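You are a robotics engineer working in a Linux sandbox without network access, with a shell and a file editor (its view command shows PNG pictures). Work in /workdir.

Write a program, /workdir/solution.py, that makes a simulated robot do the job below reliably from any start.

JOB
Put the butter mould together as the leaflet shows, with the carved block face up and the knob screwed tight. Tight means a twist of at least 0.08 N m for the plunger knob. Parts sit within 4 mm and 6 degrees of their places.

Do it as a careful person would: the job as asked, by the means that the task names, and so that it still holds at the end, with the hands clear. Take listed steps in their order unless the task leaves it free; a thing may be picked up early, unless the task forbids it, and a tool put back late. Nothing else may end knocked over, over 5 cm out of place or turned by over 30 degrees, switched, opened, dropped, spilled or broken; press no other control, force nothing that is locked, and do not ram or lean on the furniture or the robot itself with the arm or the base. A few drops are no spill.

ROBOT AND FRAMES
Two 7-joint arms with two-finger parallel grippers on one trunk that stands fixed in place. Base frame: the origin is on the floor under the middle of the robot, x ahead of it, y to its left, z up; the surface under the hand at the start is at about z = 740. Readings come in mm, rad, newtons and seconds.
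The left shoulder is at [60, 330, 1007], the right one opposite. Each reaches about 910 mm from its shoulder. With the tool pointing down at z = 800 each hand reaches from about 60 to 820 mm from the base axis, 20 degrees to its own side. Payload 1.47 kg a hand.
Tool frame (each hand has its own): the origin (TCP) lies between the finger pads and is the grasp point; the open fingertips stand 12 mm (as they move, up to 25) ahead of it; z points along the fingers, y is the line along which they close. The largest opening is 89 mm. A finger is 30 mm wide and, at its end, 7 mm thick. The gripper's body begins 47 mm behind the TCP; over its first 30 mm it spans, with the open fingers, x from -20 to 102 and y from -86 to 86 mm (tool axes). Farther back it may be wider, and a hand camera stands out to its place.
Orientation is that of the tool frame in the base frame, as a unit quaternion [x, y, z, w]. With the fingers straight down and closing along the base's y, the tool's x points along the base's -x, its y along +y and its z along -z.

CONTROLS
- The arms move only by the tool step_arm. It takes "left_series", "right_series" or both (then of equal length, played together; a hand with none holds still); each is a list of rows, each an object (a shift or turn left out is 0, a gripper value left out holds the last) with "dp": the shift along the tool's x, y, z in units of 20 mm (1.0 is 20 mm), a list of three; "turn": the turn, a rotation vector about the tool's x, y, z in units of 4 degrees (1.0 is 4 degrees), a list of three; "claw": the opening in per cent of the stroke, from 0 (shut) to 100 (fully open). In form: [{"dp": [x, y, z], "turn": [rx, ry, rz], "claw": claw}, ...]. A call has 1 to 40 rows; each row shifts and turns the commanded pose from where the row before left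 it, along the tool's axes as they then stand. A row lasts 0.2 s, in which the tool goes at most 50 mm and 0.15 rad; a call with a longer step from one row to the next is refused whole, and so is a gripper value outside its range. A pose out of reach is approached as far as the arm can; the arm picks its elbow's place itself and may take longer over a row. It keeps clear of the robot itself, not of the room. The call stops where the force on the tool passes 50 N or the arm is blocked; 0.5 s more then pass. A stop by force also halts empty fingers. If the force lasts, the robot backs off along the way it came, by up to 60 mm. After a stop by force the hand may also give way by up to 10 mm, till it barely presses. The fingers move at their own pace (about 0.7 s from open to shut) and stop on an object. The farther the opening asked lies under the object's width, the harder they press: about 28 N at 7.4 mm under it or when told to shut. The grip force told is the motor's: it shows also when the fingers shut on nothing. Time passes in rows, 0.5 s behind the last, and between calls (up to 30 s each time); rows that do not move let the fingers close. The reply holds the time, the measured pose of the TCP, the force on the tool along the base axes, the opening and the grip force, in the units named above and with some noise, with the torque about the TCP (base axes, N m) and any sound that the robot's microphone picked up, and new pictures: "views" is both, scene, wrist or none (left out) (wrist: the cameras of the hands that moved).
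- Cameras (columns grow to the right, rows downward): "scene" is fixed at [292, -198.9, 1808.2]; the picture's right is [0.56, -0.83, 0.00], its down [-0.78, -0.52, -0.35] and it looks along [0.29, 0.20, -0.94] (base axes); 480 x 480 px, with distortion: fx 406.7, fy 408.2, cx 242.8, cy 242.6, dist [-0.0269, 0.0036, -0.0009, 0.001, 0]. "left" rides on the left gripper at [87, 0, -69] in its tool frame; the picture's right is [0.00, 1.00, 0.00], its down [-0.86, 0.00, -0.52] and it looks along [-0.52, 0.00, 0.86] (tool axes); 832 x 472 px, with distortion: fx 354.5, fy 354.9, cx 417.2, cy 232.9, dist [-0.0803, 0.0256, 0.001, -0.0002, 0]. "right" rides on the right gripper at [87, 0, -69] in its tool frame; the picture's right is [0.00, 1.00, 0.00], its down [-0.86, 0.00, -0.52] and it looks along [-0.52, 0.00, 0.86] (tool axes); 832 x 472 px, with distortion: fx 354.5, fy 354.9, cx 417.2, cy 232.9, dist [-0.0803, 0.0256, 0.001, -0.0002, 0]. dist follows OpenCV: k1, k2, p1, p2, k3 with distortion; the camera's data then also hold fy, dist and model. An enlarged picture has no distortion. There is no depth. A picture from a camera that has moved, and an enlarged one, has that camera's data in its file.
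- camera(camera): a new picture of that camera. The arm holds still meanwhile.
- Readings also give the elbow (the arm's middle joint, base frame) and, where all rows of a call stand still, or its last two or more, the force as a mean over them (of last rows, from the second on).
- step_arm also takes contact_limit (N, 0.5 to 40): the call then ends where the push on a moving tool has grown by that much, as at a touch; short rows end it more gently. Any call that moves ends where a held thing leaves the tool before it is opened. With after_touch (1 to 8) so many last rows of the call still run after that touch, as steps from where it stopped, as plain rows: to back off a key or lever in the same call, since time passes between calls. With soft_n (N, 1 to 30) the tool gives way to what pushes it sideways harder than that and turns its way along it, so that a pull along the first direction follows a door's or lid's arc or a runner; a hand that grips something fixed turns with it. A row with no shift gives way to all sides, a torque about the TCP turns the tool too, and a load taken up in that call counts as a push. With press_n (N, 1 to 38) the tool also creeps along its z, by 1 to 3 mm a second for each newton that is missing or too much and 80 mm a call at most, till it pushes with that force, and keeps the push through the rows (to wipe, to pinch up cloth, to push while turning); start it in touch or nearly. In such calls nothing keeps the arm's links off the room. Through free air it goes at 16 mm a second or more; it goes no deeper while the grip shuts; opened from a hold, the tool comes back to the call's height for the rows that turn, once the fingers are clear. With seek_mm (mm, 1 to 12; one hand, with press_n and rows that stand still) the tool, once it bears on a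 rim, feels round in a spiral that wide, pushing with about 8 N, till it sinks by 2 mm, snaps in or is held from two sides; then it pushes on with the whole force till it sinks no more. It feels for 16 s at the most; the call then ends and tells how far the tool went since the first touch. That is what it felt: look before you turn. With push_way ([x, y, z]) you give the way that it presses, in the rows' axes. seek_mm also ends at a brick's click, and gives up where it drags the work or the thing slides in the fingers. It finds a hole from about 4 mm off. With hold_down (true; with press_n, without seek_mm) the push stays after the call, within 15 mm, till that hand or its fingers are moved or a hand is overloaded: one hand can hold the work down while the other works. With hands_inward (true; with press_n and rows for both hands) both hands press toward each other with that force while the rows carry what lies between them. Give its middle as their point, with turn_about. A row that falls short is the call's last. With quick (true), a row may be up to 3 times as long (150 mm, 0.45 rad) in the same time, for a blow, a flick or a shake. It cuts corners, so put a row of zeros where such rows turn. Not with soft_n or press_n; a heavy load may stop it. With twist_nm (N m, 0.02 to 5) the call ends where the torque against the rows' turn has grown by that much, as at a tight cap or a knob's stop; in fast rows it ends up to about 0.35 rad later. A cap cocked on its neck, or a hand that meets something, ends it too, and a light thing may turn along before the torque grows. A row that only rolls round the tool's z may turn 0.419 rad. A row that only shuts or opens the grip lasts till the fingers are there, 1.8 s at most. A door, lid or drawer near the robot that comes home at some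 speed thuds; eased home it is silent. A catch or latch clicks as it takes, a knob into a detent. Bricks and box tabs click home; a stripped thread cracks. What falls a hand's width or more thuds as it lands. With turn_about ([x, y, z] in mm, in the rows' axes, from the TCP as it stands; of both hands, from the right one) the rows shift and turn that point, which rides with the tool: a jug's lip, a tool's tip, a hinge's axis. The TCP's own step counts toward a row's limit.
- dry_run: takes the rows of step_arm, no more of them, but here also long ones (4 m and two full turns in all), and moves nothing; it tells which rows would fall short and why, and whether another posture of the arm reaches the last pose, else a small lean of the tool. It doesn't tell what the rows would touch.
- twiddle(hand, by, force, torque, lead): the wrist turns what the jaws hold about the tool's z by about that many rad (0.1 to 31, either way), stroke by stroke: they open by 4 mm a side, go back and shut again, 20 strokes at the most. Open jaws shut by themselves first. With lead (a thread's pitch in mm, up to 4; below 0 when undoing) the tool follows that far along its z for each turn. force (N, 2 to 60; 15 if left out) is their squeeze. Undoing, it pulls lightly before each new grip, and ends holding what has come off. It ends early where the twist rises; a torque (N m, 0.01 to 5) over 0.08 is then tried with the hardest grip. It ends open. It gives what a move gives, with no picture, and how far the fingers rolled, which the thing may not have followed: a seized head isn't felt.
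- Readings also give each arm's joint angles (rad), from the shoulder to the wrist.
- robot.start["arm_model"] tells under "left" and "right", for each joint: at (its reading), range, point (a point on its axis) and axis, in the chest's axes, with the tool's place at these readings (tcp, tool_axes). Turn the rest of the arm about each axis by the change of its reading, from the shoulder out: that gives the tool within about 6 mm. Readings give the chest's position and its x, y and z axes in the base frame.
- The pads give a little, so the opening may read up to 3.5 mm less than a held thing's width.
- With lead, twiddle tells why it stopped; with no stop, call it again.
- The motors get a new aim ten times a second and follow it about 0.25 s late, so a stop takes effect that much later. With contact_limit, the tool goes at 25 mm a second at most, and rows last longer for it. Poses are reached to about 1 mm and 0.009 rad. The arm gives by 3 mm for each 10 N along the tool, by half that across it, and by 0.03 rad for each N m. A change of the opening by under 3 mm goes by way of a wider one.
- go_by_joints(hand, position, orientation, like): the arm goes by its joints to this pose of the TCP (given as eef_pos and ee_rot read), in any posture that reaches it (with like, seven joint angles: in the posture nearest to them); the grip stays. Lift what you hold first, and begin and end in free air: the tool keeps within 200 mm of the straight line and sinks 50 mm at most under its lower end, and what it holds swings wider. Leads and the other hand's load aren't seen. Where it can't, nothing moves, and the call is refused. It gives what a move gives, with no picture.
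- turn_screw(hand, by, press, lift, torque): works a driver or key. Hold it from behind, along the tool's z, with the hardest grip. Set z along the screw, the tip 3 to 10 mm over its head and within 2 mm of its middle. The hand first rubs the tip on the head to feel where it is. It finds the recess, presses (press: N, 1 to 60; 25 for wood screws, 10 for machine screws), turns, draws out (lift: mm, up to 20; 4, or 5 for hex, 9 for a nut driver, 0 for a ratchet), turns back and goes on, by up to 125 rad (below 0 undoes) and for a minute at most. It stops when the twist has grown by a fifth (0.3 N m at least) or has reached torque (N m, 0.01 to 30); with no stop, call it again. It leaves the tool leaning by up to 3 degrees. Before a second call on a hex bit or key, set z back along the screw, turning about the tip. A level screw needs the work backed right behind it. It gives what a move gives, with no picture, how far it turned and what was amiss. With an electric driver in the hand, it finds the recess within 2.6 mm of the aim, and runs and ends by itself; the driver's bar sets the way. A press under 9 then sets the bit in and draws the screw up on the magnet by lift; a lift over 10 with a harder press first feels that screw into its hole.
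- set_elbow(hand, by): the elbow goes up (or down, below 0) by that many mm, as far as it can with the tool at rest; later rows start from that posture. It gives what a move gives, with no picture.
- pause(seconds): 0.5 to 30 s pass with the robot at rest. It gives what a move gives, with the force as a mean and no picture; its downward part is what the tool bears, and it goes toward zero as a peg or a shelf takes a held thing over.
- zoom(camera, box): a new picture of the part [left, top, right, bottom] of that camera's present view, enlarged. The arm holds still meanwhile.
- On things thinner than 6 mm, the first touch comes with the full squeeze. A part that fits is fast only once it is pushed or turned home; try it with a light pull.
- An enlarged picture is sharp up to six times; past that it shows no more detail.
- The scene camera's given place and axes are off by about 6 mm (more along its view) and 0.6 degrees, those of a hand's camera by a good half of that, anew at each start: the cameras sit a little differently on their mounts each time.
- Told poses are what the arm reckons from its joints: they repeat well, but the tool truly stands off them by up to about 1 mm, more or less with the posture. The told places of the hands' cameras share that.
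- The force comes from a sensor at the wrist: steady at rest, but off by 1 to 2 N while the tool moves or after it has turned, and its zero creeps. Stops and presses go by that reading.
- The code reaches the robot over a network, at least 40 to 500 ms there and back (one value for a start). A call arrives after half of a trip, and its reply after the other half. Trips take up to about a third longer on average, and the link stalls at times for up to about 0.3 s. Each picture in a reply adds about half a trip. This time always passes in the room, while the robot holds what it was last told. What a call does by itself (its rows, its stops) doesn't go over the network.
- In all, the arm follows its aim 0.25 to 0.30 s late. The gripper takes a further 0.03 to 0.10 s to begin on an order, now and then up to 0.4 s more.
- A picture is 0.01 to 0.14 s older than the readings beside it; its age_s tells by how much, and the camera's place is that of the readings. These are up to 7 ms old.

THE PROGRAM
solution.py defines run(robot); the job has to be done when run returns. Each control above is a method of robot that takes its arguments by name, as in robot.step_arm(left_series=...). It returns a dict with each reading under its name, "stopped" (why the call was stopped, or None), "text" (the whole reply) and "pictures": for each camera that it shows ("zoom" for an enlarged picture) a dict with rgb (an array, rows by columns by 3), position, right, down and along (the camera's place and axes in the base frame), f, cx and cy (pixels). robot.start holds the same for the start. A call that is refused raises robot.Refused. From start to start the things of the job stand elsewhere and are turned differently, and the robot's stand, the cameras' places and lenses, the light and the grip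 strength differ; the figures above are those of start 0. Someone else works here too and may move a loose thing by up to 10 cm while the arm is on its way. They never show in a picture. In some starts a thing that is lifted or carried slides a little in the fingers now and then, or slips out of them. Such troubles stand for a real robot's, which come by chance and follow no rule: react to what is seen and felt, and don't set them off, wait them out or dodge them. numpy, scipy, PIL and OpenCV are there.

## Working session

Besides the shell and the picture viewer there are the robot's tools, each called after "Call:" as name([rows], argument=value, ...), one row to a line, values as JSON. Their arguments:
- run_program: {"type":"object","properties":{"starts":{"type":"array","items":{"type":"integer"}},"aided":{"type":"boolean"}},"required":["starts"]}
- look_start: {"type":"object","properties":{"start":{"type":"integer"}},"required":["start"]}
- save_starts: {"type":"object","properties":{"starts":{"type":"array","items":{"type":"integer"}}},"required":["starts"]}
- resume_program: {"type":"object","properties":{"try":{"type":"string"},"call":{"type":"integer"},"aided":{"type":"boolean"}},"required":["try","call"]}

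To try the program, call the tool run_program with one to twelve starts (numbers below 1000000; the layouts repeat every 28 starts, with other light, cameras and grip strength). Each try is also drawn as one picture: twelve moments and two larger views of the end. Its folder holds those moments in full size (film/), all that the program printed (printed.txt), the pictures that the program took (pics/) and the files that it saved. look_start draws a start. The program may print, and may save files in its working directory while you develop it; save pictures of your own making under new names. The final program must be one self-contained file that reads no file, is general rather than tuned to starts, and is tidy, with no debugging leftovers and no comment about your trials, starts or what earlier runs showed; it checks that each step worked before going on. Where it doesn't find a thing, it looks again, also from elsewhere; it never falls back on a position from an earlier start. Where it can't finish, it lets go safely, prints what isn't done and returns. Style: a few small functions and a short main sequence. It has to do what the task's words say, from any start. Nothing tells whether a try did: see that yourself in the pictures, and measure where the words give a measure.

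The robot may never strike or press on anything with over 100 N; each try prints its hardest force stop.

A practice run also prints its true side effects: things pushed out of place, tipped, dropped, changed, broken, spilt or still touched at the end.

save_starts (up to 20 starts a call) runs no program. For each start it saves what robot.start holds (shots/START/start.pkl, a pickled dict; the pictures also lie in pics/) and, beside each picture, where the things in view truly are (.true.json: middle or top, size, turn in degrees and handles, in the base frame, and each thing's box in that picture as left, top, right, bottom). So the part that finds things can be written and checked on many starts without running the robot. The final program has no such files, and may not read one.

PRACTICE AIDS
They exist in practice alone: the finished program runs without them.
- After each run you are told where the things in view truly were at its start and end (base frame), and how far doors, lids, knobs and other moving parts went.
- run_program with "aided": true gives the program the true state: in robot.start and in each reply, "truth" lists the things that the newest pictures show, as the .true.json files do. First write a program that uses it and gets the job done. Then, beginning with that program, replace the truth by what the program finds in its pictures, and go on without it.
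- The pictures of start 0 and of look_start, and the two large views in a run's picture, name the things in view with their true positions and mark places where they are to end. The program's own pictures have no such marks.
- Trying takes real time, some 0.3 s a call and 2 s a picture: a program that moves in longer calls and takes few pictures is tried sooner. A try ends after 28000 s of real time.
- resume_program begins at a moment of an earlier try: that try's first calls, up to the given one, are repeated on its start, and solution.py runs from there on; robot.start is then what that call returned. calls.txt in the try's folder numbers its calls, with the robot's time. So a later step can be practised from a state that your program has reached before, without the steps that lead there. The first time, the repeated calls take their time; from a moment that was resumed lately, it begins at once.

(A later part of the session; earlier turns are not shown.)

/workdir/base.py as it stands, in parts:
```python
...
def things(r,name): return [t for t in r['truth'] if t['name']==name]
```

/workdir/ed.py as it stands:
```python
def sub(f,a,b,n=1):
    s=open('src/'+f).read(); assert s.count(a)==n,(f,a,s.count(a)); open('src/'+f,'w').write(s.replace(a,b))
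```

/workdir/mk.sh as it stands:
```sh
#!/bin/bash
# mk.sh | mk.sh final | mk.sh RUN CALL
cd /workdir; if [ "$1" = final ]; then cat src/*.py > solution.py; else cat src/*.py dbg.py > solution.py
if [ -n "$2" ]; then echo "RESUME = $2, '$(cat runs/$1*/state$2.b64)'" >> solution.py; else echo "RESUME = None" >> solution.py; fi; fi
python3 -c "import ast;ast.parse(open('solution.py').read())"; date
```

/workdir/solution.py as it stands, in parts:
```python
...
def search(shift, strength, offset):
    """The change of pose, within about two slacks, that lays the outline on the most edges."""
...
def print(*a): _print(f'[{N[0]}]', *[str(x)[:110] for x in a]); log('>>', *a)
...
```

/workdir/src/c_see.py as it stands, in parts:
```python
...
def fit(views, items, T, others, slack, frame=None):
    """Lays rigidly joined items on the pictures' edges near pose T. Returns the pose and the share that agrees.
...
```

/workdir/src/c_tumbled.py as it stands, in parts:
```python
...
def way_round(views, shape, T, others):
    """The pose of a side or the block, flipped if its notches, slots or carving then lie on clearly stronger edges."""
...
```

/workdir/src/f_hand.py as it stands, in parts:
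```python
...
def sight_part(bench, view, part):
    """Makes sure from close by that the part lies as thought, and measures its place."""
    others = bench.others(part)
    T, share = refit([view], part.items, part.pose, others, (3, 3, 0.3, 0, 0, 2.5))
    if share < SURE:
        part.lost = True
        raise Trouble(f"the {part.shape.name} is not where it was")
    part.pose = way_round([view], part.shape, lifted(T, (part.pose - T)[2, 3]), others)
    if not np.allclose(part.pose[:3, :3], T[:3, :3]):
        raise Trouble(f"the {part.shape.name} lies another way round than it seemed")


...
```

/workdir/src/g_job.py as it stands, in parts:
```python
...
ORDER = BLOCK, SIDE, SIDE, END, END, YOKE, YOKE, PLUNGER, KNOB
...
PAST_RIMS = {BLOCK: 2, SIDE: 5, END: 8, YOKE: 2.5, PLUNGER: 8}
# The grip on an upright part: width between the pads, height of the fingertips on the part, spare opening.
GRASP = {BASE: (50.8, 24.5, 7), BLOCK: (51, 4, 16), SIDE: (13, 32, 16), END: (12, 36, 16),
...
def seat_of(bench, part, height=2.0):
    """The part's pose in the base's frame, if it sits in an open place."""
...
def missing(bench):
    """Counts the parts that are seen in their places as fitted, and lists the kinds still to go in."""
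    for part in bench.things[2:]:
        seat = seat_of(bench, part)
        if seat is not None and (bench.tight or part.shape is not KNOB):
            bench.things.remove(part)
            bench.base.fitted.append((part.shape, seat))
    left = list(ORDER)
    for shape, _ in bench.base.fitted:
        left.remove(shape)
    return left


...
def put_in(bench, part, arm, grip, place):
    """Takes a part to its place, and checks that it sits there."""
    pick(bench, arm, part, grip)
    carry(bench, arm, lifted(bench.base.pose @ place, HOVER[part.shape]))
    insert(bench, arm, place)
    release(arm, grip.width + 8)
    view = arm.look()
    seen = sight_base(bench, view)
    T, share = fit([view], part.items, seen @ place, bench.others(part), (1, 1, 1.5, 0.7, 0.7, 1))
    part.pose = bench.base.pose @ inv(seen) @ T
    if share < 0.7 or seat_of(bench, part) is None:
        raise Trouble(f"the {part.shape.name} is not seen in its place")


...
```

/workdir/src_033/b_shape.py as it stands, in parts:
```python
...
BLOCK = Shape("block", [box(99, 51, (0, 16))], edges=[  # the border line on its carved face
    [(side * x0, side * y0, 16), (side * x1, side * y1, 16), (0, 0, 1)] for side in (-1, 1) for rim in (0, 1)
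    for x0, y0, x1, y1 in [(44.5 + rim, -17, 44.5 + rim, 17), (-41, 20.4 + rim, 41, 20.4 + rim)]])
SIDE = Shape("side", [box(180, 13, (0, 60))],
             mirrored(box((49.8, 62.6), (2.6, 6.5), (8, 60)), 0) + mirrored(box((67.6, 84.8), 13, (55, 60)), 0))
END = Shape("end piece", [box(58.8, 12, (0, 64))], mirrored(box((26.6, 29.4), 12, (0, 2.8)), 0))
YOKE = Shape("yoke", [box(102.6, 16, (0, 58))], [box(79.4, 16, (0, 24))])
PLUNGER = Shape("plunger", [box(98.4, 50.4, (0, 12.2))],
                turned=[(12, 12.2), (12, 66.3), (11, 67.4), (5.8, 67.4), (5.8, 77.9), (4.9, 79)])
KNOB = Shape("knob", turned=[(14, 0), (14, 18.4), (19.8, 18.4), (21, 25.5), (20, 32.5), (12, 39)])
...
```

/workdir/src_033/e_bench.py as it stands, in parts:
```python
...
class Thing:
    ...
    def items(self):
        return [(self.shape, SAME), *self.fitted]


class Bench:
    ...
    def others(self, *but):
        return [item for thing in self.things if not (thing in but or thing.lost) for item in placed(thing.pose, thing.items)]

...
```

```bash
cd /workdir && python3 - <<'E'
exec(open('ed.py').read())
sub('g_job.py','''# The grip on an upright part:''','''# The parts that have to come out again before a block or a side can be moved.
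PINNED_BY = {BLOCK: (SIDE, END, YOKE, PLUNGER), SIDE: (END, YOKE)}
# The grip on an upright part:''')
sub('g_job.py','''    for part in bench.things[2:]:
        seat = seat_of(bench, part)
        if seat is not None and (bench.tight or part.shape is not KNOB):
''','''    for part in sorted(bench.things[2:], key=lambda part: ORDER.index(part.shape)):
        seat = seat_of(bench, part)
        too_early = any(part.shape in PINNED_BY.get(other.shape, ()) and not other.lost for other in bench.things)
        if seat is not None and not too_early and (bench.tight or part.shape is not KNOB):
''')
sub('g_job.py','''    T, share = fit([view], part.items, seen @ place, bench.others(part), (1, 1, 1.5, 0.7, 0.7, 1))
    part.pose = bench.base.pose @ inv(seen) @ T
''','''    others = bench.others(part)
    T, share = fit([view], part.items, seen @ place, others, (1, 1, 1.5, 0.7, 0.7, 1))
    part.pose = bench.base.pose @ inv(seen) @ way_round([view], part.shape, T, others)
''')
E
sed -n '335,339p' runs/038_start37/calls.txt | cut -c1-150; ls runs/038_start37/state* | tr '\n' ' ' | cut -c1-900; grep -n "^33[5-8] " runs/038_start37/log.txt | cut -c1-120; ./mk.sh 038_start37 337
```

```text
335 621.2 s camera
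336 623.9 s step_arm
337 624.0 s camera
338 634.3 s step_arm
339 635.4 s step_arm
runs/038_start37/state104.b64 runs/038_start37/state116.b64 runs/038_start37/state162.b64 runs/038_start37/state181.b64 runs/038_start37/state185.b64 runs/038_start37/state19.b64 runs/038_start37/state193.b64 runs/038_start37/state210.b64 runs/038_start37/state228.b64 runs/038_start37/state247.b64 runs/038_start37/state277.b64 runs/038_start37/state294.b64 runs/038_start37/state320.b64 runs/038_start37/state337.b64 runs/038_start37/state355.b64 runs/038_start37/state365.b64 runs/038_start37/state377.b64 runs/038_start37/state387.b64 runs/038_start37/state404.b64 runs/038_start37/state412.b64 runs/038_start37/state429.b64 runs/038_start37/state437.b64 runs/038_start37/state454.b64 runs/038_start37/state462.b64 runs/038_start37/state479.b64 runs/038_start37/state48.b64 runs/038_start37/state487.b64 runs/038_start37/state504.b64 runs/038_start37/state512.b64 runs/038_start37/state529.b64 ru
520:336 624s/763 r recover/look_again/look_round/travel 10 [305.9 -40.8 965.4] F [ 0.  -0.5 -0.4] M [ 0.08  0.   -0.01] 
532:338 634s/780 r shift_part/pick/travel 16 [465.7 -49.4 880.2] F [-0.2  1.4  1.4] M [-0.24  0.07 -0.11] w 28.5 0.0  
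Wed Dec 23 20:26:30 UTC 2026
```

```bash
cd /workdir && ./mk.sh 038_start37 320 && echo "RESUME = RESUME + (1,)" >> solution.py && tail -c 100 solution.py
```

```text
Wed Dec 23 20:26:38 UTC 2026
d0hd6FXQAK9AgqoFZBAr4ACegUk0CuggF4BBfQKKKBXQAG9EuaqQdYX8Wi8urU6//8DS9MveQ=='
RESUME = RESUME + (1,)
```

Call:
resume_program(try="038_start37", call=320)

```text
start 37: the program ran to its end; ended at 1388 s after 345 calls; force stops 0; side effects: none; picture: runs/039_start37/film.png
truly, at the start (base frame, mm): mould base middle [481.0, -1.0, 755.0], turned -156.0 degrees; carved block middle [569.0, -234.0, 748.0], turned -18.0 degrees; long side middle [657.0, 206.0, 776.0], turned 101.0 degrees; end piece middle [559.0, 187.0, 778.0], turned -79.0 degrees; mould yoke middle [498.0, -138.0, 769.0], turned 6.0 degrees; long side middle [706.0, 215.0, 776.0], turned 101.0 degrees; end piece middle [608.0, 197.0, 778.0], turned -79.0 degrees; mould yoke middle [682.0, -432.0, 769.0], turned 86.0 degrees; butter plunger middle [694.0, -10.0, 779.0], turned 20.0 degrees; plunger knob middle [695.0, -205.0, 759.0], turned 42.0 degrees; drying rest middle [632.0, 201.0, 752.0], turned -79.0 degrees
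truly, at the end (base frame, mm): mould base middle [481.0, -1.0, 755.0], turned -156.0 degrees; carved block middle [482.0, -1.0, 774.0], turned 24.0 degrees; long side middle [495.0, -31.0, 792.0], turned 24.0 degrees; end piece middle [430.0, -25.0, 802.0], turned -66.0 degrees; mould yoke middle [551.0, 30.0, 822.0], turned -66.0 degrees; long side middle [468.0, 29.0, 792.0], turned -156.0 degrees; end piece middle [533.0, 22.0, 802.0], turned -66.0 degrees; mould yoke middle [412.0, -32.0, 822.0], turned -66.0 degrees; butter plunger middle [481.0, -2.0, 821.0], turned 25.0 degrees; plunger knob middle [481.0, -2.0, 869.0], turned 175.0 degrees; drying rest middle [632.0, 201.0, 752.0], turned -79.0 degrees
[365] the yoke does not go in
[412] the yoke does not go in
real 1654 cpu 41
```

```bash
cd /workdir && grep -n ">>\|== state\|plan\|FIND" runs/039_start37/log.txt | cut -c1-200; sed -n 1,30p runs/039_start37/log.txt | cut -c1-170
```

```text
1:== state 320 recover () cpu 1
22:== state 337 fit_part yoke cpu 2
69:>> the yoke does not go in
70:== state 365 recover () cpu 4
91:== state 382 fit_part yoke cpu 5
140:>> the yoke does not go in
141:== state 412 recover () cpu 6
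166:   FIND [423, 425, 427, 429] side 0.86 [496.19 -32.41 789.11] near [495.07 -31.05 792.  ] cpu 6
168:== state 429 fit_part side cpu 14
169:   plan end piece [532.74  22.2  802.  ] up [0. 0. 1.] -> ('left', 12, 'lean', 3, 3, array([480., 150., 772.]), 'up', array([0., 0., 1.])) cpu 2
199:== state 456 fit_part side cpu 17
200:   plan end piece [430.29 -23.56 801.63] up [0. 0. 1.] -> ('left', 12, 'lean', 1, 1, array([360., 120., 772.]), 'up', array([0., 0., 1.])) cpu 0
229:== state 480 fit_part side cpu 19
230:   plan side [494.5  -30.51 790.73] up [-0.   -0.05 -1.  ] -> ('right', 13, 'lean', 36, 54, array([ 480., -240.,  830.]), 'up', array([1., 0., 0.])) cpu 2
256:== state 502 fit_part side cpu 23
257:   plan side [ 480. -240.  830.] up [ 1. -0.  0.] -> ('left', 13, 'lean', 65, 25, array([ 450., -240.,  770.]), 'up', array([0., 0., 1.])) cpu 0
279:== state 516 fit_part side cpu 24
313:== state 534 fit_part end piece cpu 27
344:== state 551 fit_part end piece cpu 28
377:== state 570 fit_part yoke cpu 30
409:== state 588 fit_part yoke cpu 31
440:== state 605 fit_part plunger cpu 33
441:   plan plunger [693.62  -9.68 779.5 ] up [0. 0. 1.] -> ('right', 24, 'lean', 5, 5, array([690. , -90. , 779.5]), 'up', array([0., 0., 1.])) cpu 2
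463:== state 620 fit_part plunger cpu 36
494:== state 637 fit_part knob cpu 38
== state 320 recover () cpu 1
321 598s/658 l recover/free_hands/set_down/carry/travel/go 2 [413.  -33.1 929.9] F [ 0.  -0.1 -0.3] M [0.02 0.   0.  ] w 16.1 24.2  
322 601s/662 l recover/free_hands/set_down/carry/travel 10 [ 330.1 -121.   835.2] F [ 0.2 -0.2 -0.4] M [ 0.03  0.03 -0.01] w 16.1 23.5  
   fit refit 323 yoke 0.91 [ 0.09 -0.03  0.24] [-0.   -0.19 -0.  ]
   fit refit 323 yoke 0.92 [0.24 0.01 0.43] [ 0.03 -0.42 -0.03]
   fit refit 323 yoke 0.92 [0.17 0.02 6.36] [ 0.03 -0.42 -0.03]
   fit refit 323 yoke 0.38 [ 5.58  1.   -3.94] [ 0.01 -3.08 -0.03]
   fit refit 323 yoke 0.41 [5.21 1.09 0.87] [ 0.03 -2.67 -0.06]
   fit refit 323 yoke 0.29 [7.97 1.7  0.64] [ 0.13 -3.09  0.04]
324 602s/666 l recover/free_hands/set_down/carry/go 3 [ 330.3 -120.9  821.3] F [ 0.1  0.  -0.5] M [0.   0.02 0.  ] w 16.1 24.5  
325 605s/669 l recover/free_hands/set_down/feel 9 [ 330.6 -121.3  811.1] F [ 0.2 -0.2  0.2] M [0.03 0.01 0.  ] w 16.1 23.9 stopped in row 8 (left hand): TOUCH 
326 606s/670 l recover/free_hands/set_down/release/grip 2 [ 330.5 -121.3  811.1] F [ 0.1 -0.1  0. ] M [0.02 0.01 0.  ] w 30.1 0.0  
327 608s/672 l recover/free_hands/set_down/release/go 5 [ 330.4 -121.9  856.4] F [0.1 0.  0. ] M [ 0.    0.02 -0.01] w 30.1 0.0  
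328 609s/673 l recover/look_again/look_round/travel/make_room/park/go 3 [ 330.3 -120.8  959.5] F [ 0.2 -0.1  0. ] M [ 0.01  0.02 -0.01] w 30.1 0.0  
329 613s/676 l recover/look_again/look_round/travel/make_room/park/go 13 [ 399.7  428.5 1029.1] F [-0.2  0.   0.2] M [-0.01 -0.03  0.  ] w 30.1 0.0  
330 616s/679 r recover/look_again/look_round/travel 11 [ 398.9 -160.2  964.9] F [0.1 0.5 0.9] M [-0.05  0.01 -0.01] w 88.7 0.1  
332 619s/683 r recover/look_again/look_round/travel 10 [ 399.  -127.   965.2] F [-0.1  0.8  1.3] M [-0.12 -0.01  0.  ] w 88.7 0.1  
334 622s/687 r recover/look_again/look_round/travel 10 [354.7 -54.8 964.9] F [-0.2  0.5  0.6] M [-0.07 -0.03  0.  ] w 88.7 0.1  
336 624s/692 r recover/look_again/look_round/travel 10 [305.7 -39.9 965.4] F [ 0.4 -0.6 -0.7] M [ 0.09  0.05 -0.01] w 88.7 0.1  
   fit refit 331 side 0.70 [ 0.22 -0.7  -0.37] [0.13 0.   0.  ]
   fit refit 331 side 0.73 [ 0.5  -1.62  0.74] [ 1.63 -0.87  0.03]
== state 337 fit_part yoke cpu 2
338 630s/698 r put_in/pick/travel/make_room/park/go 19 [ 400.4 -430.8 1028.4] F [-0.2  0.9  1.1] M [-0.14 -0.04 -0.01] w 88.7 0.0  
339 635s/704 l put_in/pick/travel 19 [ 329.9 -119.3  871.9] F [ 0.1 -0.3  0. ] M [0.05 0.   0.01] w 34.1 0.0  
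340 636s/705 l put_in/pick/travel/go 2 [ 330.6 -119.7  856.7] F [ 0.2 -0.3  0.1] M [0.06 0.02 0.  ] w 34.1 0.1  
   fit refit 341 yoke 0.93 [ 0.23  0.65 -0.  ] [ 0.    0.   -0.07]
   fit refit 341 yoke 0.93 [ 0.26  0.66 -0.09] [ 0.    0.   -0.08]
342 639s/709 l put_in/pick/feel 10 [ 330.2 -119.8  811.6] F [ 0.  -0.1  0. ] M [ 0.02 -0.01  0.01] w 34.1 0.1  
343 640s/711 l put_in/pick/grip 2 [ 330.1 -119.8  811.6] F [ 0.  -0.2 -0.1] M [0.03 0.   0.  ] w 16.1 24.8  
   fit pick 344 yoke 0.91 [ 0.05 -0.37 -0.3 ] [ 0.06 -0.02  0.11]
```

View /workdir/runs/039_start37/film.png

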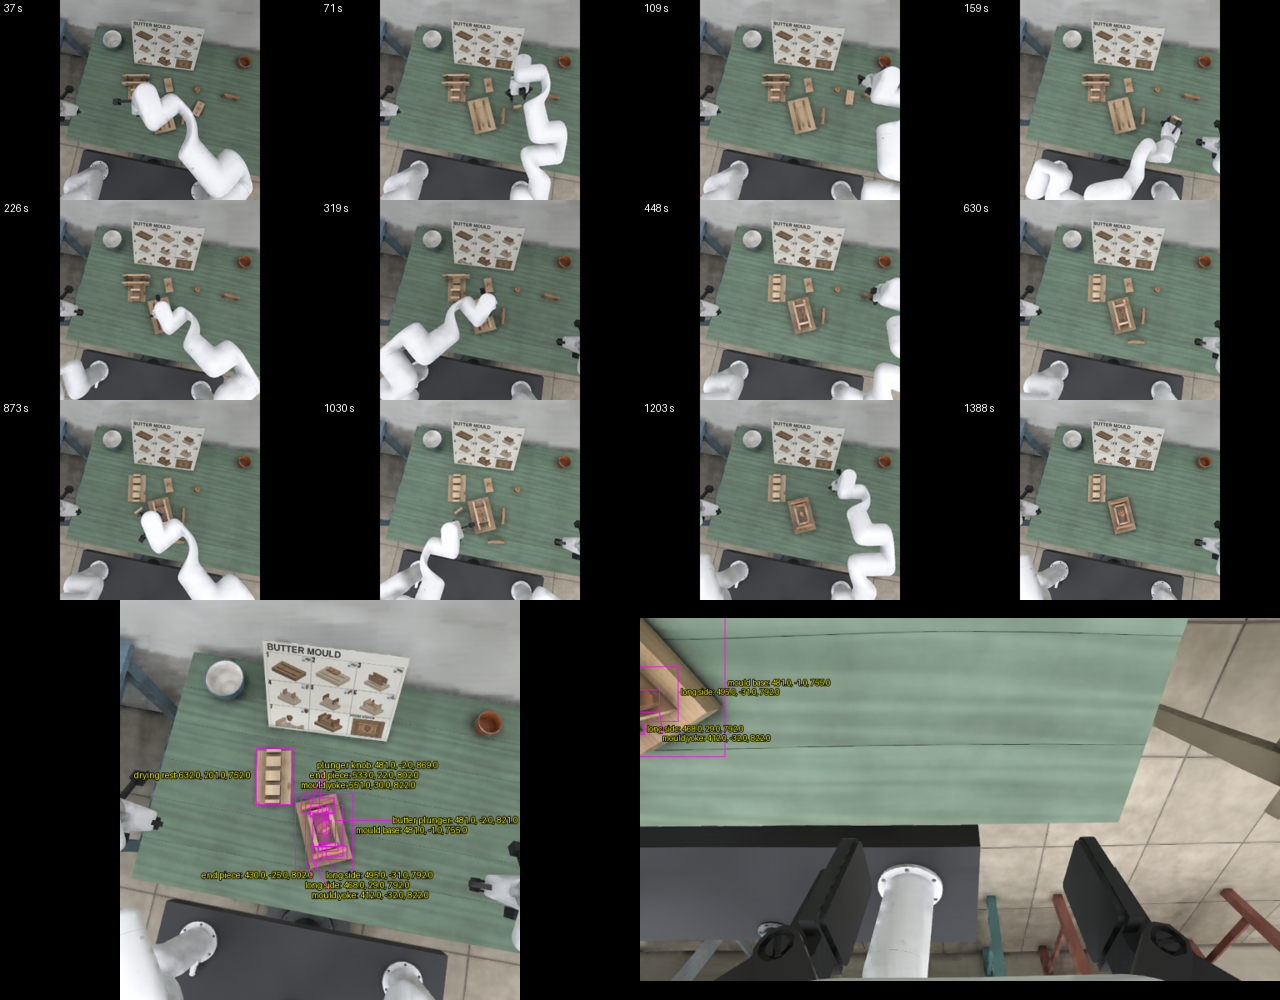

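```bash
cd /workdir && ./mk.sh 038_start37 162 && cat >> solution.py <<'E'
_fp = fit_part
def fit_part(bench, shape):
    if shape is YOKE: raise SystemError('test over')
    return _fp(bench, shape)
E
```

```text
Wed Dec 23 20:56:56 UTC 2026
```

Call:
resume_program(try="038_start37", call=162)

```text
start 37: the program ran to its end; ended at 496 s after 118 calls; force stops 0; side effects: none; picture: runs/040_start37/film.png
truly, at the start (base frame, mm): mould base middle [481.0, -1.0, 755.0], turned -156.0 degrees; carved block middle [569.0, -234.0, 748.0], turned -18.0 degrees; long side middle [657.0, 206.0, 776.0], turned 101.0 degrees; end piece middle [559.0, 187.0, 778.0], turned -79.0 degrees; mould yoke middle [498.0, -138.0, 769.0], turned 6.0 degrees; long side middle [706.0, 215.0, 776.0], turned 101.0 degrees; end piece middle [608.0, 197.0, 778.0], turned -79.0 degrees; mould yoke middle [682.0, -432.0, 769.0], turned 86.0 degrees; butter plunger middle [694.0, -10.0, 779.0], turned 20.0 degrees; plunger knob middle [695.0, -205.0, 759.0], turned 42.0 degrees; drying rest middle [632.0, 201.0, 752.0], turned -79.0 degrees
truly, at the end (base frame, mm): mould base middle [481.0, -1.0, 755.0], turned -156.0 degrees; carved block middle [482.0, -1.0, 774.0], turned 25.0 degrees; long side middle [468.0, 29.0, 792.0], turned -155.0 degrees; end piece middle [431.0, -24.0, 802.0], turned -66.0 degrees; mould yoke middle [498.0, -138.0, 769.0], turned 6.0 degrees; long side middle [495.0, -31.0, 792.0], turned 24.0 degrees; end piece middle [532.0, 23.0, 802.0], turned -66.0 degrees; mould yoke middle [682.0, -432.0, 769.0], turned 86.0 degrees; butter plunger middle [694.0, -10.0, 779.0], turned 20.0 degrees; plunger knob middle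 [695.0, -205.0, 759.0], turned 42.0 degrees; drying rest middle [632.0, 201.0, 752.0], turned -79.0 degrees; leaflet middle [915.0, 52.0, 873.0], turned -87.0 degrees
[168] the side lies another way round than it seemed
Traceback (most recent call last):
  File "solution.py", line 1663, in run
    assemble(bench)
  File "solution.py", line 1561, in assemble
    fit_part(bench, left[0])
  File "solution.py", line 1672, in fit_part
    if shape is YOKE: raise SystemError('test over')
SystemError: test over

real 502 cpu 15
```

```bash
cd /workdir && ./mk.sh final && cp solution.py final_041.py && rm -rf src_041 && cp -r src src_041 && wc -l solution.py && python3 - <<'E'
import ast,re,collections
s=open('solution.py').read(); t=ast.parse(s)
names=[n.name for n in ast.walk(t) if isinstance(n,(ast.FunctionDef,ast.ClassDef))]+[x.id for n in t.body if isinstance(n,ast.Assign) for tg in n.targets for x in ast.walk(tg) if isinstance(x,ast.Name)]
print([n for n in names if len(re.findall(r'\b'+n+r'\b',s))<2])
print([l for l in s.splitlines() if re.search(r'open\(|pickle|truth|trial|start \d|TODO',l)])
print(max(map(len,s.splitlines())))
print(sorted(((n.end_lineno-n.lineno+1,n.name) for n in ast.walk(t) if isinstance(n,ast.FunctionDef)),reverse=True)[:6])
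E
cat chk.py
```

```text
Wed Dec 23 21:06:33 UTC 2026
1585 solution.py
['run']
[]
136
[(32, 'base_moves'), (24, 'takes'), (24, 'calibrate'), (21, 'find'), (20, 'take_stock'), (19, 'carve')]
import sys,glob,json,cv2,numpy as np
# chk.py RUN:x:y ...  -> v/a.png : crops of the mould through the job, last one = final look
rows=[]
for a in sys.argv[1:]:
    run,x,y=a.split(':'); P=np.array([float(x),float(y),782.]); C=[]
    for f in sorted(glob.glob(f'runs/{run}/pics/*.png')):
        if f.split('/')[-1].startswith('000'): continue
        j=json.load(open(f[:-4]+'.json')); d=P-np.array(j['position'])
        z=d@j['along']; u=j['f']*(d@j['right'])/z+j['cx']; v=j['f']*(d@j['down'])/z+j['cy']
        if z>0 and np.linalg.norm(d)<330 and 150<u<680 and 60<v<430: C.append((f,u,v,z,-d[2]/np.linalg.norm(d),np.hypot(*d[:2])))
    n=len(C); pick=[C[int(q*(n-1))] for q in (0.2,0.3,0.42,0.55,0.68)]+[C[-1]]
    row=[]
    for f,u,v,z,_,_ in pick:
        im=cv2.imread(f); s=int(355*95/z); im=cv2.copyMakeBorder(im,400,400,400,400,0)
        c=cv2.resize(im[int(v)+400-s-(s//3 if f==C[-1][0] else 0):int(v)+400+s-(s//3 if f==C[-1][0] else 0),int(u)+400-s:int(u)+400+s],(250,250),interpolation=cv2.INTER_AREA)
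        cv2.putText(c,run[4:]+' '+f.split('/')[-1][:3],(3,14),0,0.5,(0,255,255),1); row.append(c)
    rows.append(np.hstack(row))
cv2.imwrite('v/a.png',np.vstack(rows))
```

Call:
run_program(starts=[107,102,57,58,59,61,62,63,66,67,69,70])

```text
start 107: the program ran to its end; ended at 607 s after 223 calls; force stops 0; side effects: none; picture: runs/041_start107/film.png
truly, at the start (base frame, mm): mould base middle [747.0, 100.0, 755.0], turned 174.0 degrees; carved block middle [665.0, -119.0, 748.0], turned 30.0 degrees; long side middle [636.0, 327.0, 776.0], turned 92.0 degrees; end piece middle [536.0, 324.0, 778.0], turned -88.0 degrees; mould yoke middle [545.0, -311.0, 769.0], turned 175.0 degrees; long side middle [686.0, 328.0, 776.0], turned 92.0 degrees; end piece middle [586.0, 325.0, 778.0], turned -88.0 degrees; mould yoke middle [655.0, -288.0, 769.0], turned 99.0 degrees; butter plunger middle [537.0, 97.0, 779.0], turned 32.0 degrees; plunger knob middle [493.0, -99.0, 759.0], turned 122.0 degrees; drying rest middle [611.0, 326.0, 752.0], turned -88.0 degrees
truly, at the end (base frame, mm): mould base middle [480.0, 39.0, 755.0], turned 160.0 degrees; long side middle [492.0, 70.0, 792.0], turned 160.0 degrees; end piece middle [428.0, 59.0, 802.0], turned -111.0 degrees; mould yoke middle [552.0, 12.0, 822.0], turned -111.0 degrees; long side middle [469.0, 8.0, 792.0], turned -20.0 degrees; end piece middle [534.0, 20.0, 802.0], turned -111.0 degrees; mould yoke middle [410.0, 66.0, 822.0], turned -111.0 degrees; butter plunger middle [480.0, 40.0, 821.0], turned 161.0 degrees; plunger knob middle [480.0, 40.0, 869.0], turned -103.0 degrees; drying rest middle [611.0, 326.0, 752.0], turned -88.0 degrees
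The mould is together, and the knob is tight.

start 102: the program ran to its end; ended at 671 s after 255 calls; force stops 0; side effects: none; picture: runs/041_start102/film.png
truly, at the start (base frame, mm): mould base middle [501.0, 109.0, 755.0], turned 156.0 degrees; carved block middle [896.0, -163.0, 748.0], turned -105.0 degrees; long side middle [663.0, 330.0, 776.0], turned 55.0 degrees; end piece middle [581.0, 386.0, 778.0], turned -125.0 degrees; mould yoke middle [719.0, 48.0, 769.0], turned 83.0 degrees; long side middle [704.0, 301.0, 776.0], turned 55.0 degrees; end piece middle [622.0, 358.0, 778.0], turned -125.0 degrees; mould yoke middle [419.0, -275.0, 769.0], turned -78.0 degrees; butter plunger middle [640.0, -203.0, 779.0], turned 144.0 degrees; plunger knob middle [800.0, -317.0, 759.0], turned 89.0 degrees; drying rest middle [642.0, 344.0, 752.0], turned -125.0 degrees
truly, at the end (base frame, mm): mould base middle [460.0, 58.0, 755.0], turned 156.0 degrees; long side middle [446.0, 28.0, 792.0], turned -24.0 degrees; end piece middle [408.0, 82.0, 802.0], turned 65.0 degrees; mould yoke middle [391.0, 89.0, 822.0], turned 66.0 degrees; long side middle [473.0, 88.0, 792.0], turned 156.0 degrees; end piece middle [511.0, 35.0, 802.0], turned 65.0 degrees; mould yoke middle [529.0, 27.0, 822.0], turned 66.0 degrees; butter plunger middle [460.0, 58.0, 821.0], turned 156.0 degrees; plunger knob middle [460.0, 58.0, 869.0], turned -112.0 degrees; drying rest middle [643.0, 344.0, 752.0], turned -125.0 degrees
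The mould is together, and the knob is tight.

start 57: the program ran to its end; ended at 511 s after 195 calls; force stops 0; side effects: none; picture: runs/041_start57/film.png
truly, at the start (base frame, mm): mould base middle [463.0, 29.0, 755.0], turned -56.0 degrees; carved block middle [564.0, -184.0, 748.0], turned -112.0 degrees; long side middle [637.0, 292.0, 776.0], turned 107.0 degrees; end piece middle [541.0, 262.0, 778.0], turned -73.0 degrees; mould yoke middle [444.0, -308.0, 769.0], turned -168.0 degrees; long side middle [684.0, 307.0, 776.0], turned 107.0 degrees; end piece middle [589.0, 277.0, 778.0], turned -73.0 degrees; mould yoke middle [658.0, -441.0, 769.0], turned 17.0 degrees; butter plunger middle [705.0, -83.0, 779.0], turned 55.0 degrees; plunger knob middle [745.0, -281.0, 759.0], turned 106.0 degrees; drying rest middle [613.0, 285.0, 752.0], turned -73.0 degrees
truly, at the end (base frame, mm): mould base middle [463.0, 29.0, 755.0], turned -56.0 degrees; long side middle [491.0, 47.0, 792.0], turned 124.0 degrees; end piece middle [432.0, 76.0, 802.0], turned 34.0 degrees; mould yoke middle [421.0, 92.0, 822.0], turned -146.0 degrees; long side middle [436.0, 11.0, 792.0], turned -56.0 degrees; end piece middle [495.0, -18.0, 802.0], turned 34.0 degrees; mould yoke middle [506.0, -34.0, 822.0], turned 34.0 degrees; butter plunger middle [464.0, 29.0, 821.0], turned 125.0 degrees; plunger knob middle [464.0, 29.0, 869.0], turned -94.0 degrees; drying rest middle [613.0, 285.0, 752.0], turned -73.0 degrees
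The mould is together, and the knob is tight.

start 58: the program ran to its end; ended at 637 s after 263 calls; force stops 0; side effects: none; picture: runs/041_start58/film.png
truly, at the start (base frame, mm): mould base middle [631.0, 2.0, 755.0], turned -129.0 degrees; carved block middle [635.0, -236.0, 748.0], turned 40.0 degrees; long side middle [622.0, 292.0, 776.0], turned 90.0 degrees; end piece middle [522.0, 292.0, 778.0], turned -90.0 degrees; mould yoke middle [382.0, -109.0, 769.0], turned -49.0 degrees; long side middle [672.0, 292.0, 776.0], turned 90.0 degrees; end piece middle [572.0, 292.0, 778.0], turned -90.0 degrees; mould yoke middle [456.0, -350.0, 769.0], turned -155.0 degrees; butter plunger middle [842.0, -385.0, 779.0], turned 107.0 degrees; plunger knob middle [772.0, -215.0, 759.0], turned 4.0 degrees; drying rest middle [596.0, 292.0, 752.0], turned -90.0 degrees
truly, at the end (base frame, mm): mould base middle [499.0, -20.0, 755.0], turned -129.0 degrees; carved block middle [499.0, -20.0, 774.0], turned 51.0 degrees; long side middle [473.0, 1.0, 792.0], turned -129.0 degrees; end piece middle [463.0, -63.0, 802.0], turned -39.0 degrees; mould yoke middle [451.0, -79.0, 822.0], turned -39.0 degrees; long side middle [524.0, -40.0, 792.0], turned 51.0 degrees; end piece middle [534.0, 24.0, 802.0], turned -39.0 degrees; mould yoke middle [547.0, 40.0, 822.0], turned 141.0 degrees; butter plunger middle [499.0, -20.0, 821.0], turned -128.0 degrees; plunger knob middle [499.0, -20.0, 869.0], turned -167.0 degrees; drying rest middle [596.0, 292.0, 752.0], turned -90.0 degrees
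the side slipped out
the side slipped out
The mould is together, and the knob is tight.

start 59: the program ran to its end; ended at 688 s after 274 calls; force stops 0; side effects: none; picture: runs/041_start59/film.png
truly, at the start (base frame, mm): mould base middle [507.0, 100.0, 755.0], turned 3.0 degrees; carved block middle [706.0, 173.0, 748.0], turned -18.0 degrees; long side middle [612.0, 349.0, 776.0], turned 96.0 degrees; end piece middle [513.0, 339.0, 778.0], turned -84.0 degrees; mould yoke middle [685.0, -391.0, 769.0], turned 131.0 degrees; long side middle [662.0, 355.0, 776.0], turned 96.0 degrees; end piece middle [562.0, 344.0, 778.0], turned -84.0 degrees; mould yoke middle [770.0, -242.0, 769.0], turned 42.0 degrees; butter plunger middle [764.0, -90.0, 779.0], turned -104.0 degrees; plunger knob middle [870.0, -256.0, 759.0], turned -170.0 degrees; drying rest middle [587.0, 347.0, 752.0], turned -84.0 degrees
truly, at the end (base frame, mm): mould base middle [441.0, 41.0, 755.0], turned 3.0 degrees; long side middle [439.0, 74.0, 792.0], turned -177.0 degrees; end piece middle [384.0, 39.0, 802.0], turned -87.0 degrees; mould yoke middle [364.0, 38.0, 822.0], turned -87.0 degrees; long side middle [442.0, 9.0, 792.0], turned 3.0 degrees; end piece middle [497.0, 44.0, 802.0], turned -87.0 degrees; mould yoke middle [517.0, 45.0, 822.0], turned 93.0 degrees; butter plunger middle [441.0, 41.0, 821.0], turned 3.0 degrees; plunger knob middle [441.0, 41.0, 869.0], turned -43.0 degrees; drying rest middle [587.0, 347.0, 752.0], turned -84.0 degrees
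the yoke slipped out
the yoke slipped out
The mould is together, and the knob is tight.

start 61: the program ran to its end; ended at 918 s after 365 calls; force stops 0; side effects: none; picture: runs/041_start61/film.png
truly, at the start (base frame, mm): mould base middle [635.0, 53.0, 755.0], turned 167.0 degrees; carved block middle [438.0, -13.0, 748.0], turned -78.0 degrees; long side middle [585.0, 278.0, 776.0], turned 114.0 degrees; end piece middle [494.0, 236.0, 778.0], turned -66.0 degrees; mould yoke middle [555.0, -379.0, 769.0], turned 147.0 degrees; long side middle [631.0, 299.0, 776.0], turned 114.0 degrees; end piece middle [540.0, 257.0, 778.0], turned -66.0 degrees; mould yoke middle [770.0, -351.0, 769.0], turned -146.0 degrees; butter plunger middle [498.0, -205.0, 779.0], turned 19.0 degrees; plunger knob middle [603.0, -166.0, 759.0], turned 21.0 degrees; drying rest middle [563.0, 268.0, 752.0], turned -66.0 degrees
truly, at the end (base frame, mm): mould base middle [559.0, 20.0, 755.0], turned 107.0 degrees; long side middle [591.0, 29.0, 792.0], turned 107.0 degrees; end piece middle [542.0, 73.0, 802.0], turned 18.0 degrees; mould yoke middle [537.0, 92.0, 822.0], turned -163.0 degrees; long side middle [528.0, 10.0, 792.0], turned -73.0 degrees; end piece middle [576.0, -34.0, 802.0], turned 18.0 degrees; mould yoke middle [582.0, -53.0, 822.0], turned -162.0 degrees; butter plunger middle [559.0, 19.0, 821.0], turned 109.0 degrees; plunger knob middle [559.0, 19.0, 869.0], turned 149.0 degrees; drying rest middle [562.0, 268.0, 752.0], turned -65.0 degrees
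the end piece is not seen in its place
the yoke slipped out
The mould is together, and the knob is tight.

start 62: the program ran to its end; ended at 577 s after 240 calls; force stops 0; side effects: none; picture: runs/041_start62/film.png
truly, at the start (base frame, mm): mould base middle [672.0, 42.0, 755.0], turned 116.0 degrees; carved block middle [799.0, -269.0, 748.0], turned -43.0 degrees; long side middle [578.0, 317.0, 776.0], turned 117.0 degrees; end piece middle [489.0, 272.0, 778.0], turned -63.0 degrees; mould yoke middle [740.0, -157.0, 769.0], turned -25.0 degrees; long side middle [622.0, 340.0, 776.0], turned 117.0 degrees; end piece middle [533.0, 294.0, 778.0], turned -63.0 degrees; mould yoke middle [526.0, 20.0, 769.0], turned 88.0 degrees; butter plunger middle [564.0, -194.0, 779.0], turned 171.0 degrees; plunger knob middle [488.0, -273.0, 759.0], turned -19.0 degrees
truly, at the end (base frame, mm): mould base middle [501.0, 20.0, 755.0], turned 102.0 degrees; long side middle [533.0, 27.0, 792.0], turned 102.0 degrees; end piece middle [489.0, 75.0, 802.0], turned 12.0 degrees; mould yoke middle [485.0, 95.0, 822.0], turned 12.0 degrees; long side middle [469.0, 13.0, 792.0], turned -78.0 degrees; end piece middle [512.0, -35.0, 802.0], turned 12.0 degrees; mould yoke middle [516.0, -54.0, 822.0], turned 12.0 degrees; butter plunger middle [501.0, 19.0, 821.0], turned -77.0 degrees; plunger knob middle [501.0, 19.0, 869.0], turned 118.0 degrees; drying rest middle [555.0, 305.0, 752.0], turned -63.0 degrees
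the base is not where it was
The mould is together, and the knob is tight.

start 63: the program ran to its end; ended at 628 s after 247 calls; force stops 0; side effects: none; picture: runs/041_start63/film.png
truly, at the start (base frame, mm): mould base middle [535.0, 41.0, 755.0], turned 179.0 degrees; carved block middle [769.0, -42.0, 748.0], turned -10.0 degrees; long side middle [702.0, 298.0, 776.0], turned 114.0 degrees; end piece middle [611.0, 258.0, 778.0], turned -66.0 degrees; mould yoke middle [749.0, -154.0, 769.0], turned 10.0 degrees; long side middle [748.0, 318.0, 776.0], turned 114.0 degrees; end piece middle [657.0, 278.0, 778.0], turned -66.0 degrees; mould yoke middle [858.0, -232.0, 769.0], turned 15.0 degrees; butter plunger middle [572.0, -217.0, 779.0], turned 4.0 degrees; plunger knob middle [587.0, -113.0, 759.0], turned -148.0 degrees
truly, at the end (base frame, mm): mould base middle [479.0, 0.0, 755.0], turned 179.0 degrees; long side middle [479.0, 33.0, 792.0], turned 179.0 degrees; end piece middle [422.0, 0.0, 802.0], turned -91.0 degrees; mould yoke middle [403.0, 1.0, 822.0], turned 89.0 degrees; long side middle [478.0, -33.0, 792.0], turned -1.0 degrees; end piece middle [535.0, -1.0, 802.0], turned -91.0 degrees; mould yoke middle [555.0, -1.0, 822.0], turned 89.0 degrees; butter plunger middle [478.0, 0.0, 821.0], turned 1.0 degrees; plunger knob middle [478.0, 0.0, 869.0], turned -54.0 degrees; drying rest middle [679.0, 288.0, 752.0], turned -66.0 degrees
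The mould is together, and the knob is tight.

start 66: the program ran to its end; ended at 541 s after 212 calls; force stops 0; side effects: none; picture: runs/041_start66/film.png
truly, at the start (base frame, mm): mould base middle [516.0, 125.0, 755.0], turned -179.0 degrees; carved block middle [388.0, -124.0, 748.0], turned 163.0 degrees; long side middle [555.0, 338.0, 776.0], turned 85.0 degrees; end piece middle [455.0, 347.0, 778.0], turned -95.0 degrees; mould yoke middle [700.0, -208.0, 769.0], turned 134.0 degrees; long side middle [605.0, 334.0, 776.0], turned 85.0 degrees; end piece middle [505.0, 343.0, 778.0], turned -95.0 degrees; mould yoke middle [612.0, -369.0, 769.0], turned 69.0 degrees; butter plunger middle [605.0, -67.0, 779.0], turned 88.0 degrees; plunger knob middle [784.0, -190.0, 759.0], turned 177.0 degrees; drying rest middle [530.0, 341.0, 752.0], turned -95.0 degrees
truly, at the end (base frame, mm): mould base middle [443.0, 81.0, 755.0], turned 167.0 degrees; long side middle [435.0, 49.0, 792.0], turned -13.0 degrees; end piece middle [388.0, 94.0, 802.0], turned 77.0 degrees; mould yoke middle [517.0, 64.0, 822.0], turned -103.0 degrees; long side middle [450.0, 113.0, 792.0], turned 167.0 degrees; end piece middle [498.0, 69.0, 802.0], turned 77.0 degrees; mould yoke middle [369.0, 98.0, 822.0], turned 77.0 degrees; butter plunger middle [442.0, 81.0, 821.0], turned 169.0 degrees; plunger knob middle [442.0, 81.0, 869.0], turned -41.0 degrees; drying rest middle [530.0, 341.0, 752.0], turned -95.0 degrees
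The mould is together, and the knob is tight.

start 67: the program ran to its end; ended at 526 s after 214 calls; force stops 0; side effects: none; picture: runs/041_start67/film.png
truly, at the start (base frame, mm): mould base middle [627.0, 31.0, 755.0], turned -81.0 degrees; carved block middle [410.0, 35.0, 748.0], turned -61.0 degrees; long side middle [608.0, 285.0, 776.0], turned 121.0 degrees; end piece middle [522.0, 233.0, 778.0], turned -59.0 degrees; mould yoke middle [631.0, -170.0, 769.0], turned 144.0 degrees; long side middle [650.0, 311.0, 776.0], turned 121.0 degrees; end piece middle [565.0, 259.0, 778.0], turned -59.0 degrees; mould yoke middle [494.0, -305.0, 769.0], turned 32.0 degrees; butter plunger middle [783.0, -392.0, 779.0], turned -9.0 degrees; plunger knob middle [448.0, -170.0, 759.0], turned 178.0 degrees; drying rest middle [586.0, 272.0, 752.0], turned -59.0 degrees
truly, at the end (base frame, mm): mould base middle [540.0, 22.0, 755.0], turned -81.0 degrees; long side middle [572.0, 27.0, 792.0], turned 99.0 degrees; end piece middle [531.0, 77.0, 802.0], turned 9.0 degrees; mould yoke middle [528.0, 97.0, 822.0], turned -171.0 degrees; long side middle [507.0, 16.0, 792.0], turned -81.0 degrees; end piece middle [550.0, -34.0, 802.0], turned 9.0 degrees; mould yoke middle [552.0, -53.0, 822.0], turned 9.0 degrees; butter plunger middle [540.0, 22.0, 821.0], turned 100.0 degrees; plunger knob middle [540.0, 22.0, 869.0], turned -49.0 degrees; drying rest middle [586.0, 272.0, 752.0], turned -59.0 degrees
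The mould is together, and the knob is tight.

start 69: the program ran to its end; ended at 645 s after 223 calls; force stops 0; side effects: none; picture: runs/041_start69/film.png
truly, at the start (base frame, mm): mould base middle [558.0, 107.0, 755.0], turned -12.0 degrees; carved block middle [417.0, -240.0, 748.0], turned 43.0 degrees; long side middle [582.0, 343.0, 776.0], turned 79.0 degrees; end piece middle [484.0, 362.0, 778.0], turned -101.0 degrees; mould yoke middle [611.0, -52.0, 769.0], turned 47.0 degrees; long side middle [631.0, 334.0, 776.0], turned 79.0 degrees; end piece middle [533.0, 353.0, 778.0], turned -101.0 degrees; mould yoke middle [659.0, -154.0, 769.0], turned -153.0 degrees; butter plunger middle [740.0, 95.0, 779.0], turned 76.0 degrees; plunger knob middle [648.0, -325.0, 759.0], turned -130.0 degrees; drying rest middle [557.0, 348.0, 752.0], turned -101.0 degrees
truly, at the end (base frame, mm): mould base middle [459.0, 40.0, 755.0], turned -12.0 degrees; long side middle [453.0, 8.0, 792.0], turned -12.0 degrees; end piece middle [404.0, 51.0, 802.0], turned 78.0 degrees; mould yoke middle [534.0, 24.0, 822.0], turned 78.0 degrees; long side middle [466.0, 72.0, 792.0], turned 168.0 degrees; end piece middle [515.0, 28.0, 802.0], turned 78.0 degrees; mould yoke middle [385.0, 55.0, 822.0], turned -102.0 degrees; butter plunger middle [460.0, 39.0, 821.0], turned 169.0 degrees; plunger knob middle [460.0, 39.0, 869.0], turned 27.0 degrees; drying rest middle [557.0, 348.0, 752.0], turned -101.0 degrees
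The mould is together, and the knob is tight.

start 70: the program ran to its end; ended at 578 s after 212 calls; force stops 0; side effects: none; picture: runs/041_start70/film.png
truly, at the start (base frame, mm): mould base middle [445.0, 204.0, 755.0], turned -177.0 degrees; carved block middle [758.0, -342.0, 748.0], turned 157.0 degrees; long side middle [651.0, 402.0, 776.0], turned 97.0 degrees; end piece middle [551.0, 389.0, 778.0], turned -83.0 degrees; mould yoke middle [558.0, -337.0, 769.0], turned 38.0 degrees; long side middle [700.0, 408.0, 776.0], turned 97.0 degrees; end piece middle [601.0, 396.0, 778.0], turned -83.0 degrees; mould yoke middle [513.0, 3.0, 769.0], turned -166.0 degrees; butter plunger middle [711.0, 169.0, 779.0], turned -85.0 degrees; plunger knob middle [670.0, -10.0, 759.0], turned 27.0 degrees; drying rest middle [626.0, 399.0, 752.0], turned -83.0 degrees
truly, at the end (base frame, mm): mould base middle [401.0, 119.0, 755.0], turned 168.0 degrees; long side middle [408.0, 151.0, 792.0], turned 168.0 degrees; end piece middle [346.0, 131.0, 802.0], turned -103.0 degrees; mould yoke middle [327.0, 136.0, 822.0], turned 78.0 degrees; long side middle [394.0, 87.0, 792.0], turned -12.0 degrees; end piece middle [456.0, 107.0, 802.0], turned -102.0 degrees; mould yoke middle [475.0, 103.0, 822.0], turned -102.0 degrees; butter plunger middle [402.0, 119.0, 821.0], turned -11.0 degrees; plunger knob middle [402.0, 119.0, 869.0], turned 155.0 degrees; drying rest middle [625.0, 399.0, 752.0], turned -83.0 degrees
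The mould is together, and the knob is tight.
```

```bash
cd /workdir && ls runs/041_start107 && cat > meas.py <<'E'
import numpy as np
D={107:((480,39,160),[(492,70,160),(469,8,-20)],[(428,59,-111),(534,20,-111)],[(552,12,-111),(410,66,-111)],(480,40,161),(480,40)),
102:((460,58,156),[(446,28,-24),(473,88,156)],[(408,82,65),(511,35,65)],[(391,89,66),(529,27,66)],(460,58,156),(460,58)),
57:((463,29,-56),[(491,47,124),(436,11,-56)],[(432,76,34),(495,-18,34)],[(421,92,-146),(506,-34,34)],(464,29,125),(464,29)),
58:((499,-20,-129),[(473,1,-129),(524,-40,51)],[(463,-63,-39),(534,24,-39)],[(451,-79,-39),(547,40,141)],(499,-20,-128),(499,-20)),
59:((441,41,3),[(439,74,-177),(442,9,3)],[(384,39,-87),(497,44,-87)],[(364,38,-87),(517,45,93)],(441,41,3),(441,41)),
61:((559,20,107),[(591,29,107),(528,10,-73)],[(542,73,18),(576,-34,18)],[(537,92,-163),(582,-53,-162)],(559,19,109),(559,19)),
62:((501,20,102),[(533,27,102),(469,13,-78)],[(489,75,12),(512,-35,12)],[(485,95,12),(516,-54,12)],(501,19,-77),(501,19)),
63:((479,0,179),[(479,33,179),(478,-33,-1)],[(422,0,-91),(535,-1,-91)],[(403,1,89),(555,-1,89)],(478,0,1),(478,0)),
66:((443,81,167),[(435,49,-13),(450,113,167)],[(388,94,77),(498,69,77)],[(517,64,-103),(369,98,77)],(442,81,169),(442,81)),
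67:((540,22,-81),[(572,27,99),(507,16,-81)],[(531,77,9),(550,-34,9)],[(528,97,-171),(552,-53,9)],(540,22,100),(540,22)),
69:((459,40,-12),[(453,8,-12),(466,72,168)],[(404,51,78),(515,28,78)],[(534,24,78),(385,55,-102)],(460,39,169),(460,39)),
70:((401,119,168),[(408,151,168),(394,87,-12)],[(346,131,-103),(456,107,-102)],[(327,136,78),(475,103,-102)],(402,119,-11),(402,119))}
for n,(b,S,E,Y,P,K) in D.items():
    a=np.radians(b[2]); R=np.array([[np.cos(a),np.sin(a)],[-np.sin(a),np.cos(a)]]); loc=lambda p:R@(np.array(p[:2])-b[:2]); d=[];t=[]
    for p in S: q=loc(p); d.append(np.hypot(q[0],abs(q[1])-32.5)); t.append(abs((p[2]-b[2]-(180 if q[1]>0 else 0)+180)%360-180))
    for G,x in ((E,56.2),(Y,76.2)):
        for p in G: q=loc(p); d.append(np.hypot(abs(q[0])-x,q[1])); t.append(abs((p[2]-b[2])%180-90))
    d+= [np.hypot(*loc(P)),np.hypot(*loc(K))]; t.append(abs((P[2]-b[2]+90)%180-90))
    print(n,round(max(d),1),max(t))
E
python3 meas.py; python3 chk.py 041_start107:480:39 041_start102:460:58 041_start57:463:29 041_start58:499:-20 041_start59:441:41 041_start61:559:20 && cp v/a.png v/b.png && python3 chk.py 041_start62:501:20 041_start63:479:0 041_start66:443:81 041_start67:540:22 041_start69:459:40 041_start70:401:119
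```

```text
calls.txt
film
film.png
pics
printed.txt
solution.py
107 1.9 1
102 1.3 1
57 1.1 1
58 0.9 1
59 1.3 0
61 1.0 2
62 1.0 1
63 1.3 2
66 1.0 2
67 1.3 1
69 1.4 1
70 1.3 1
```

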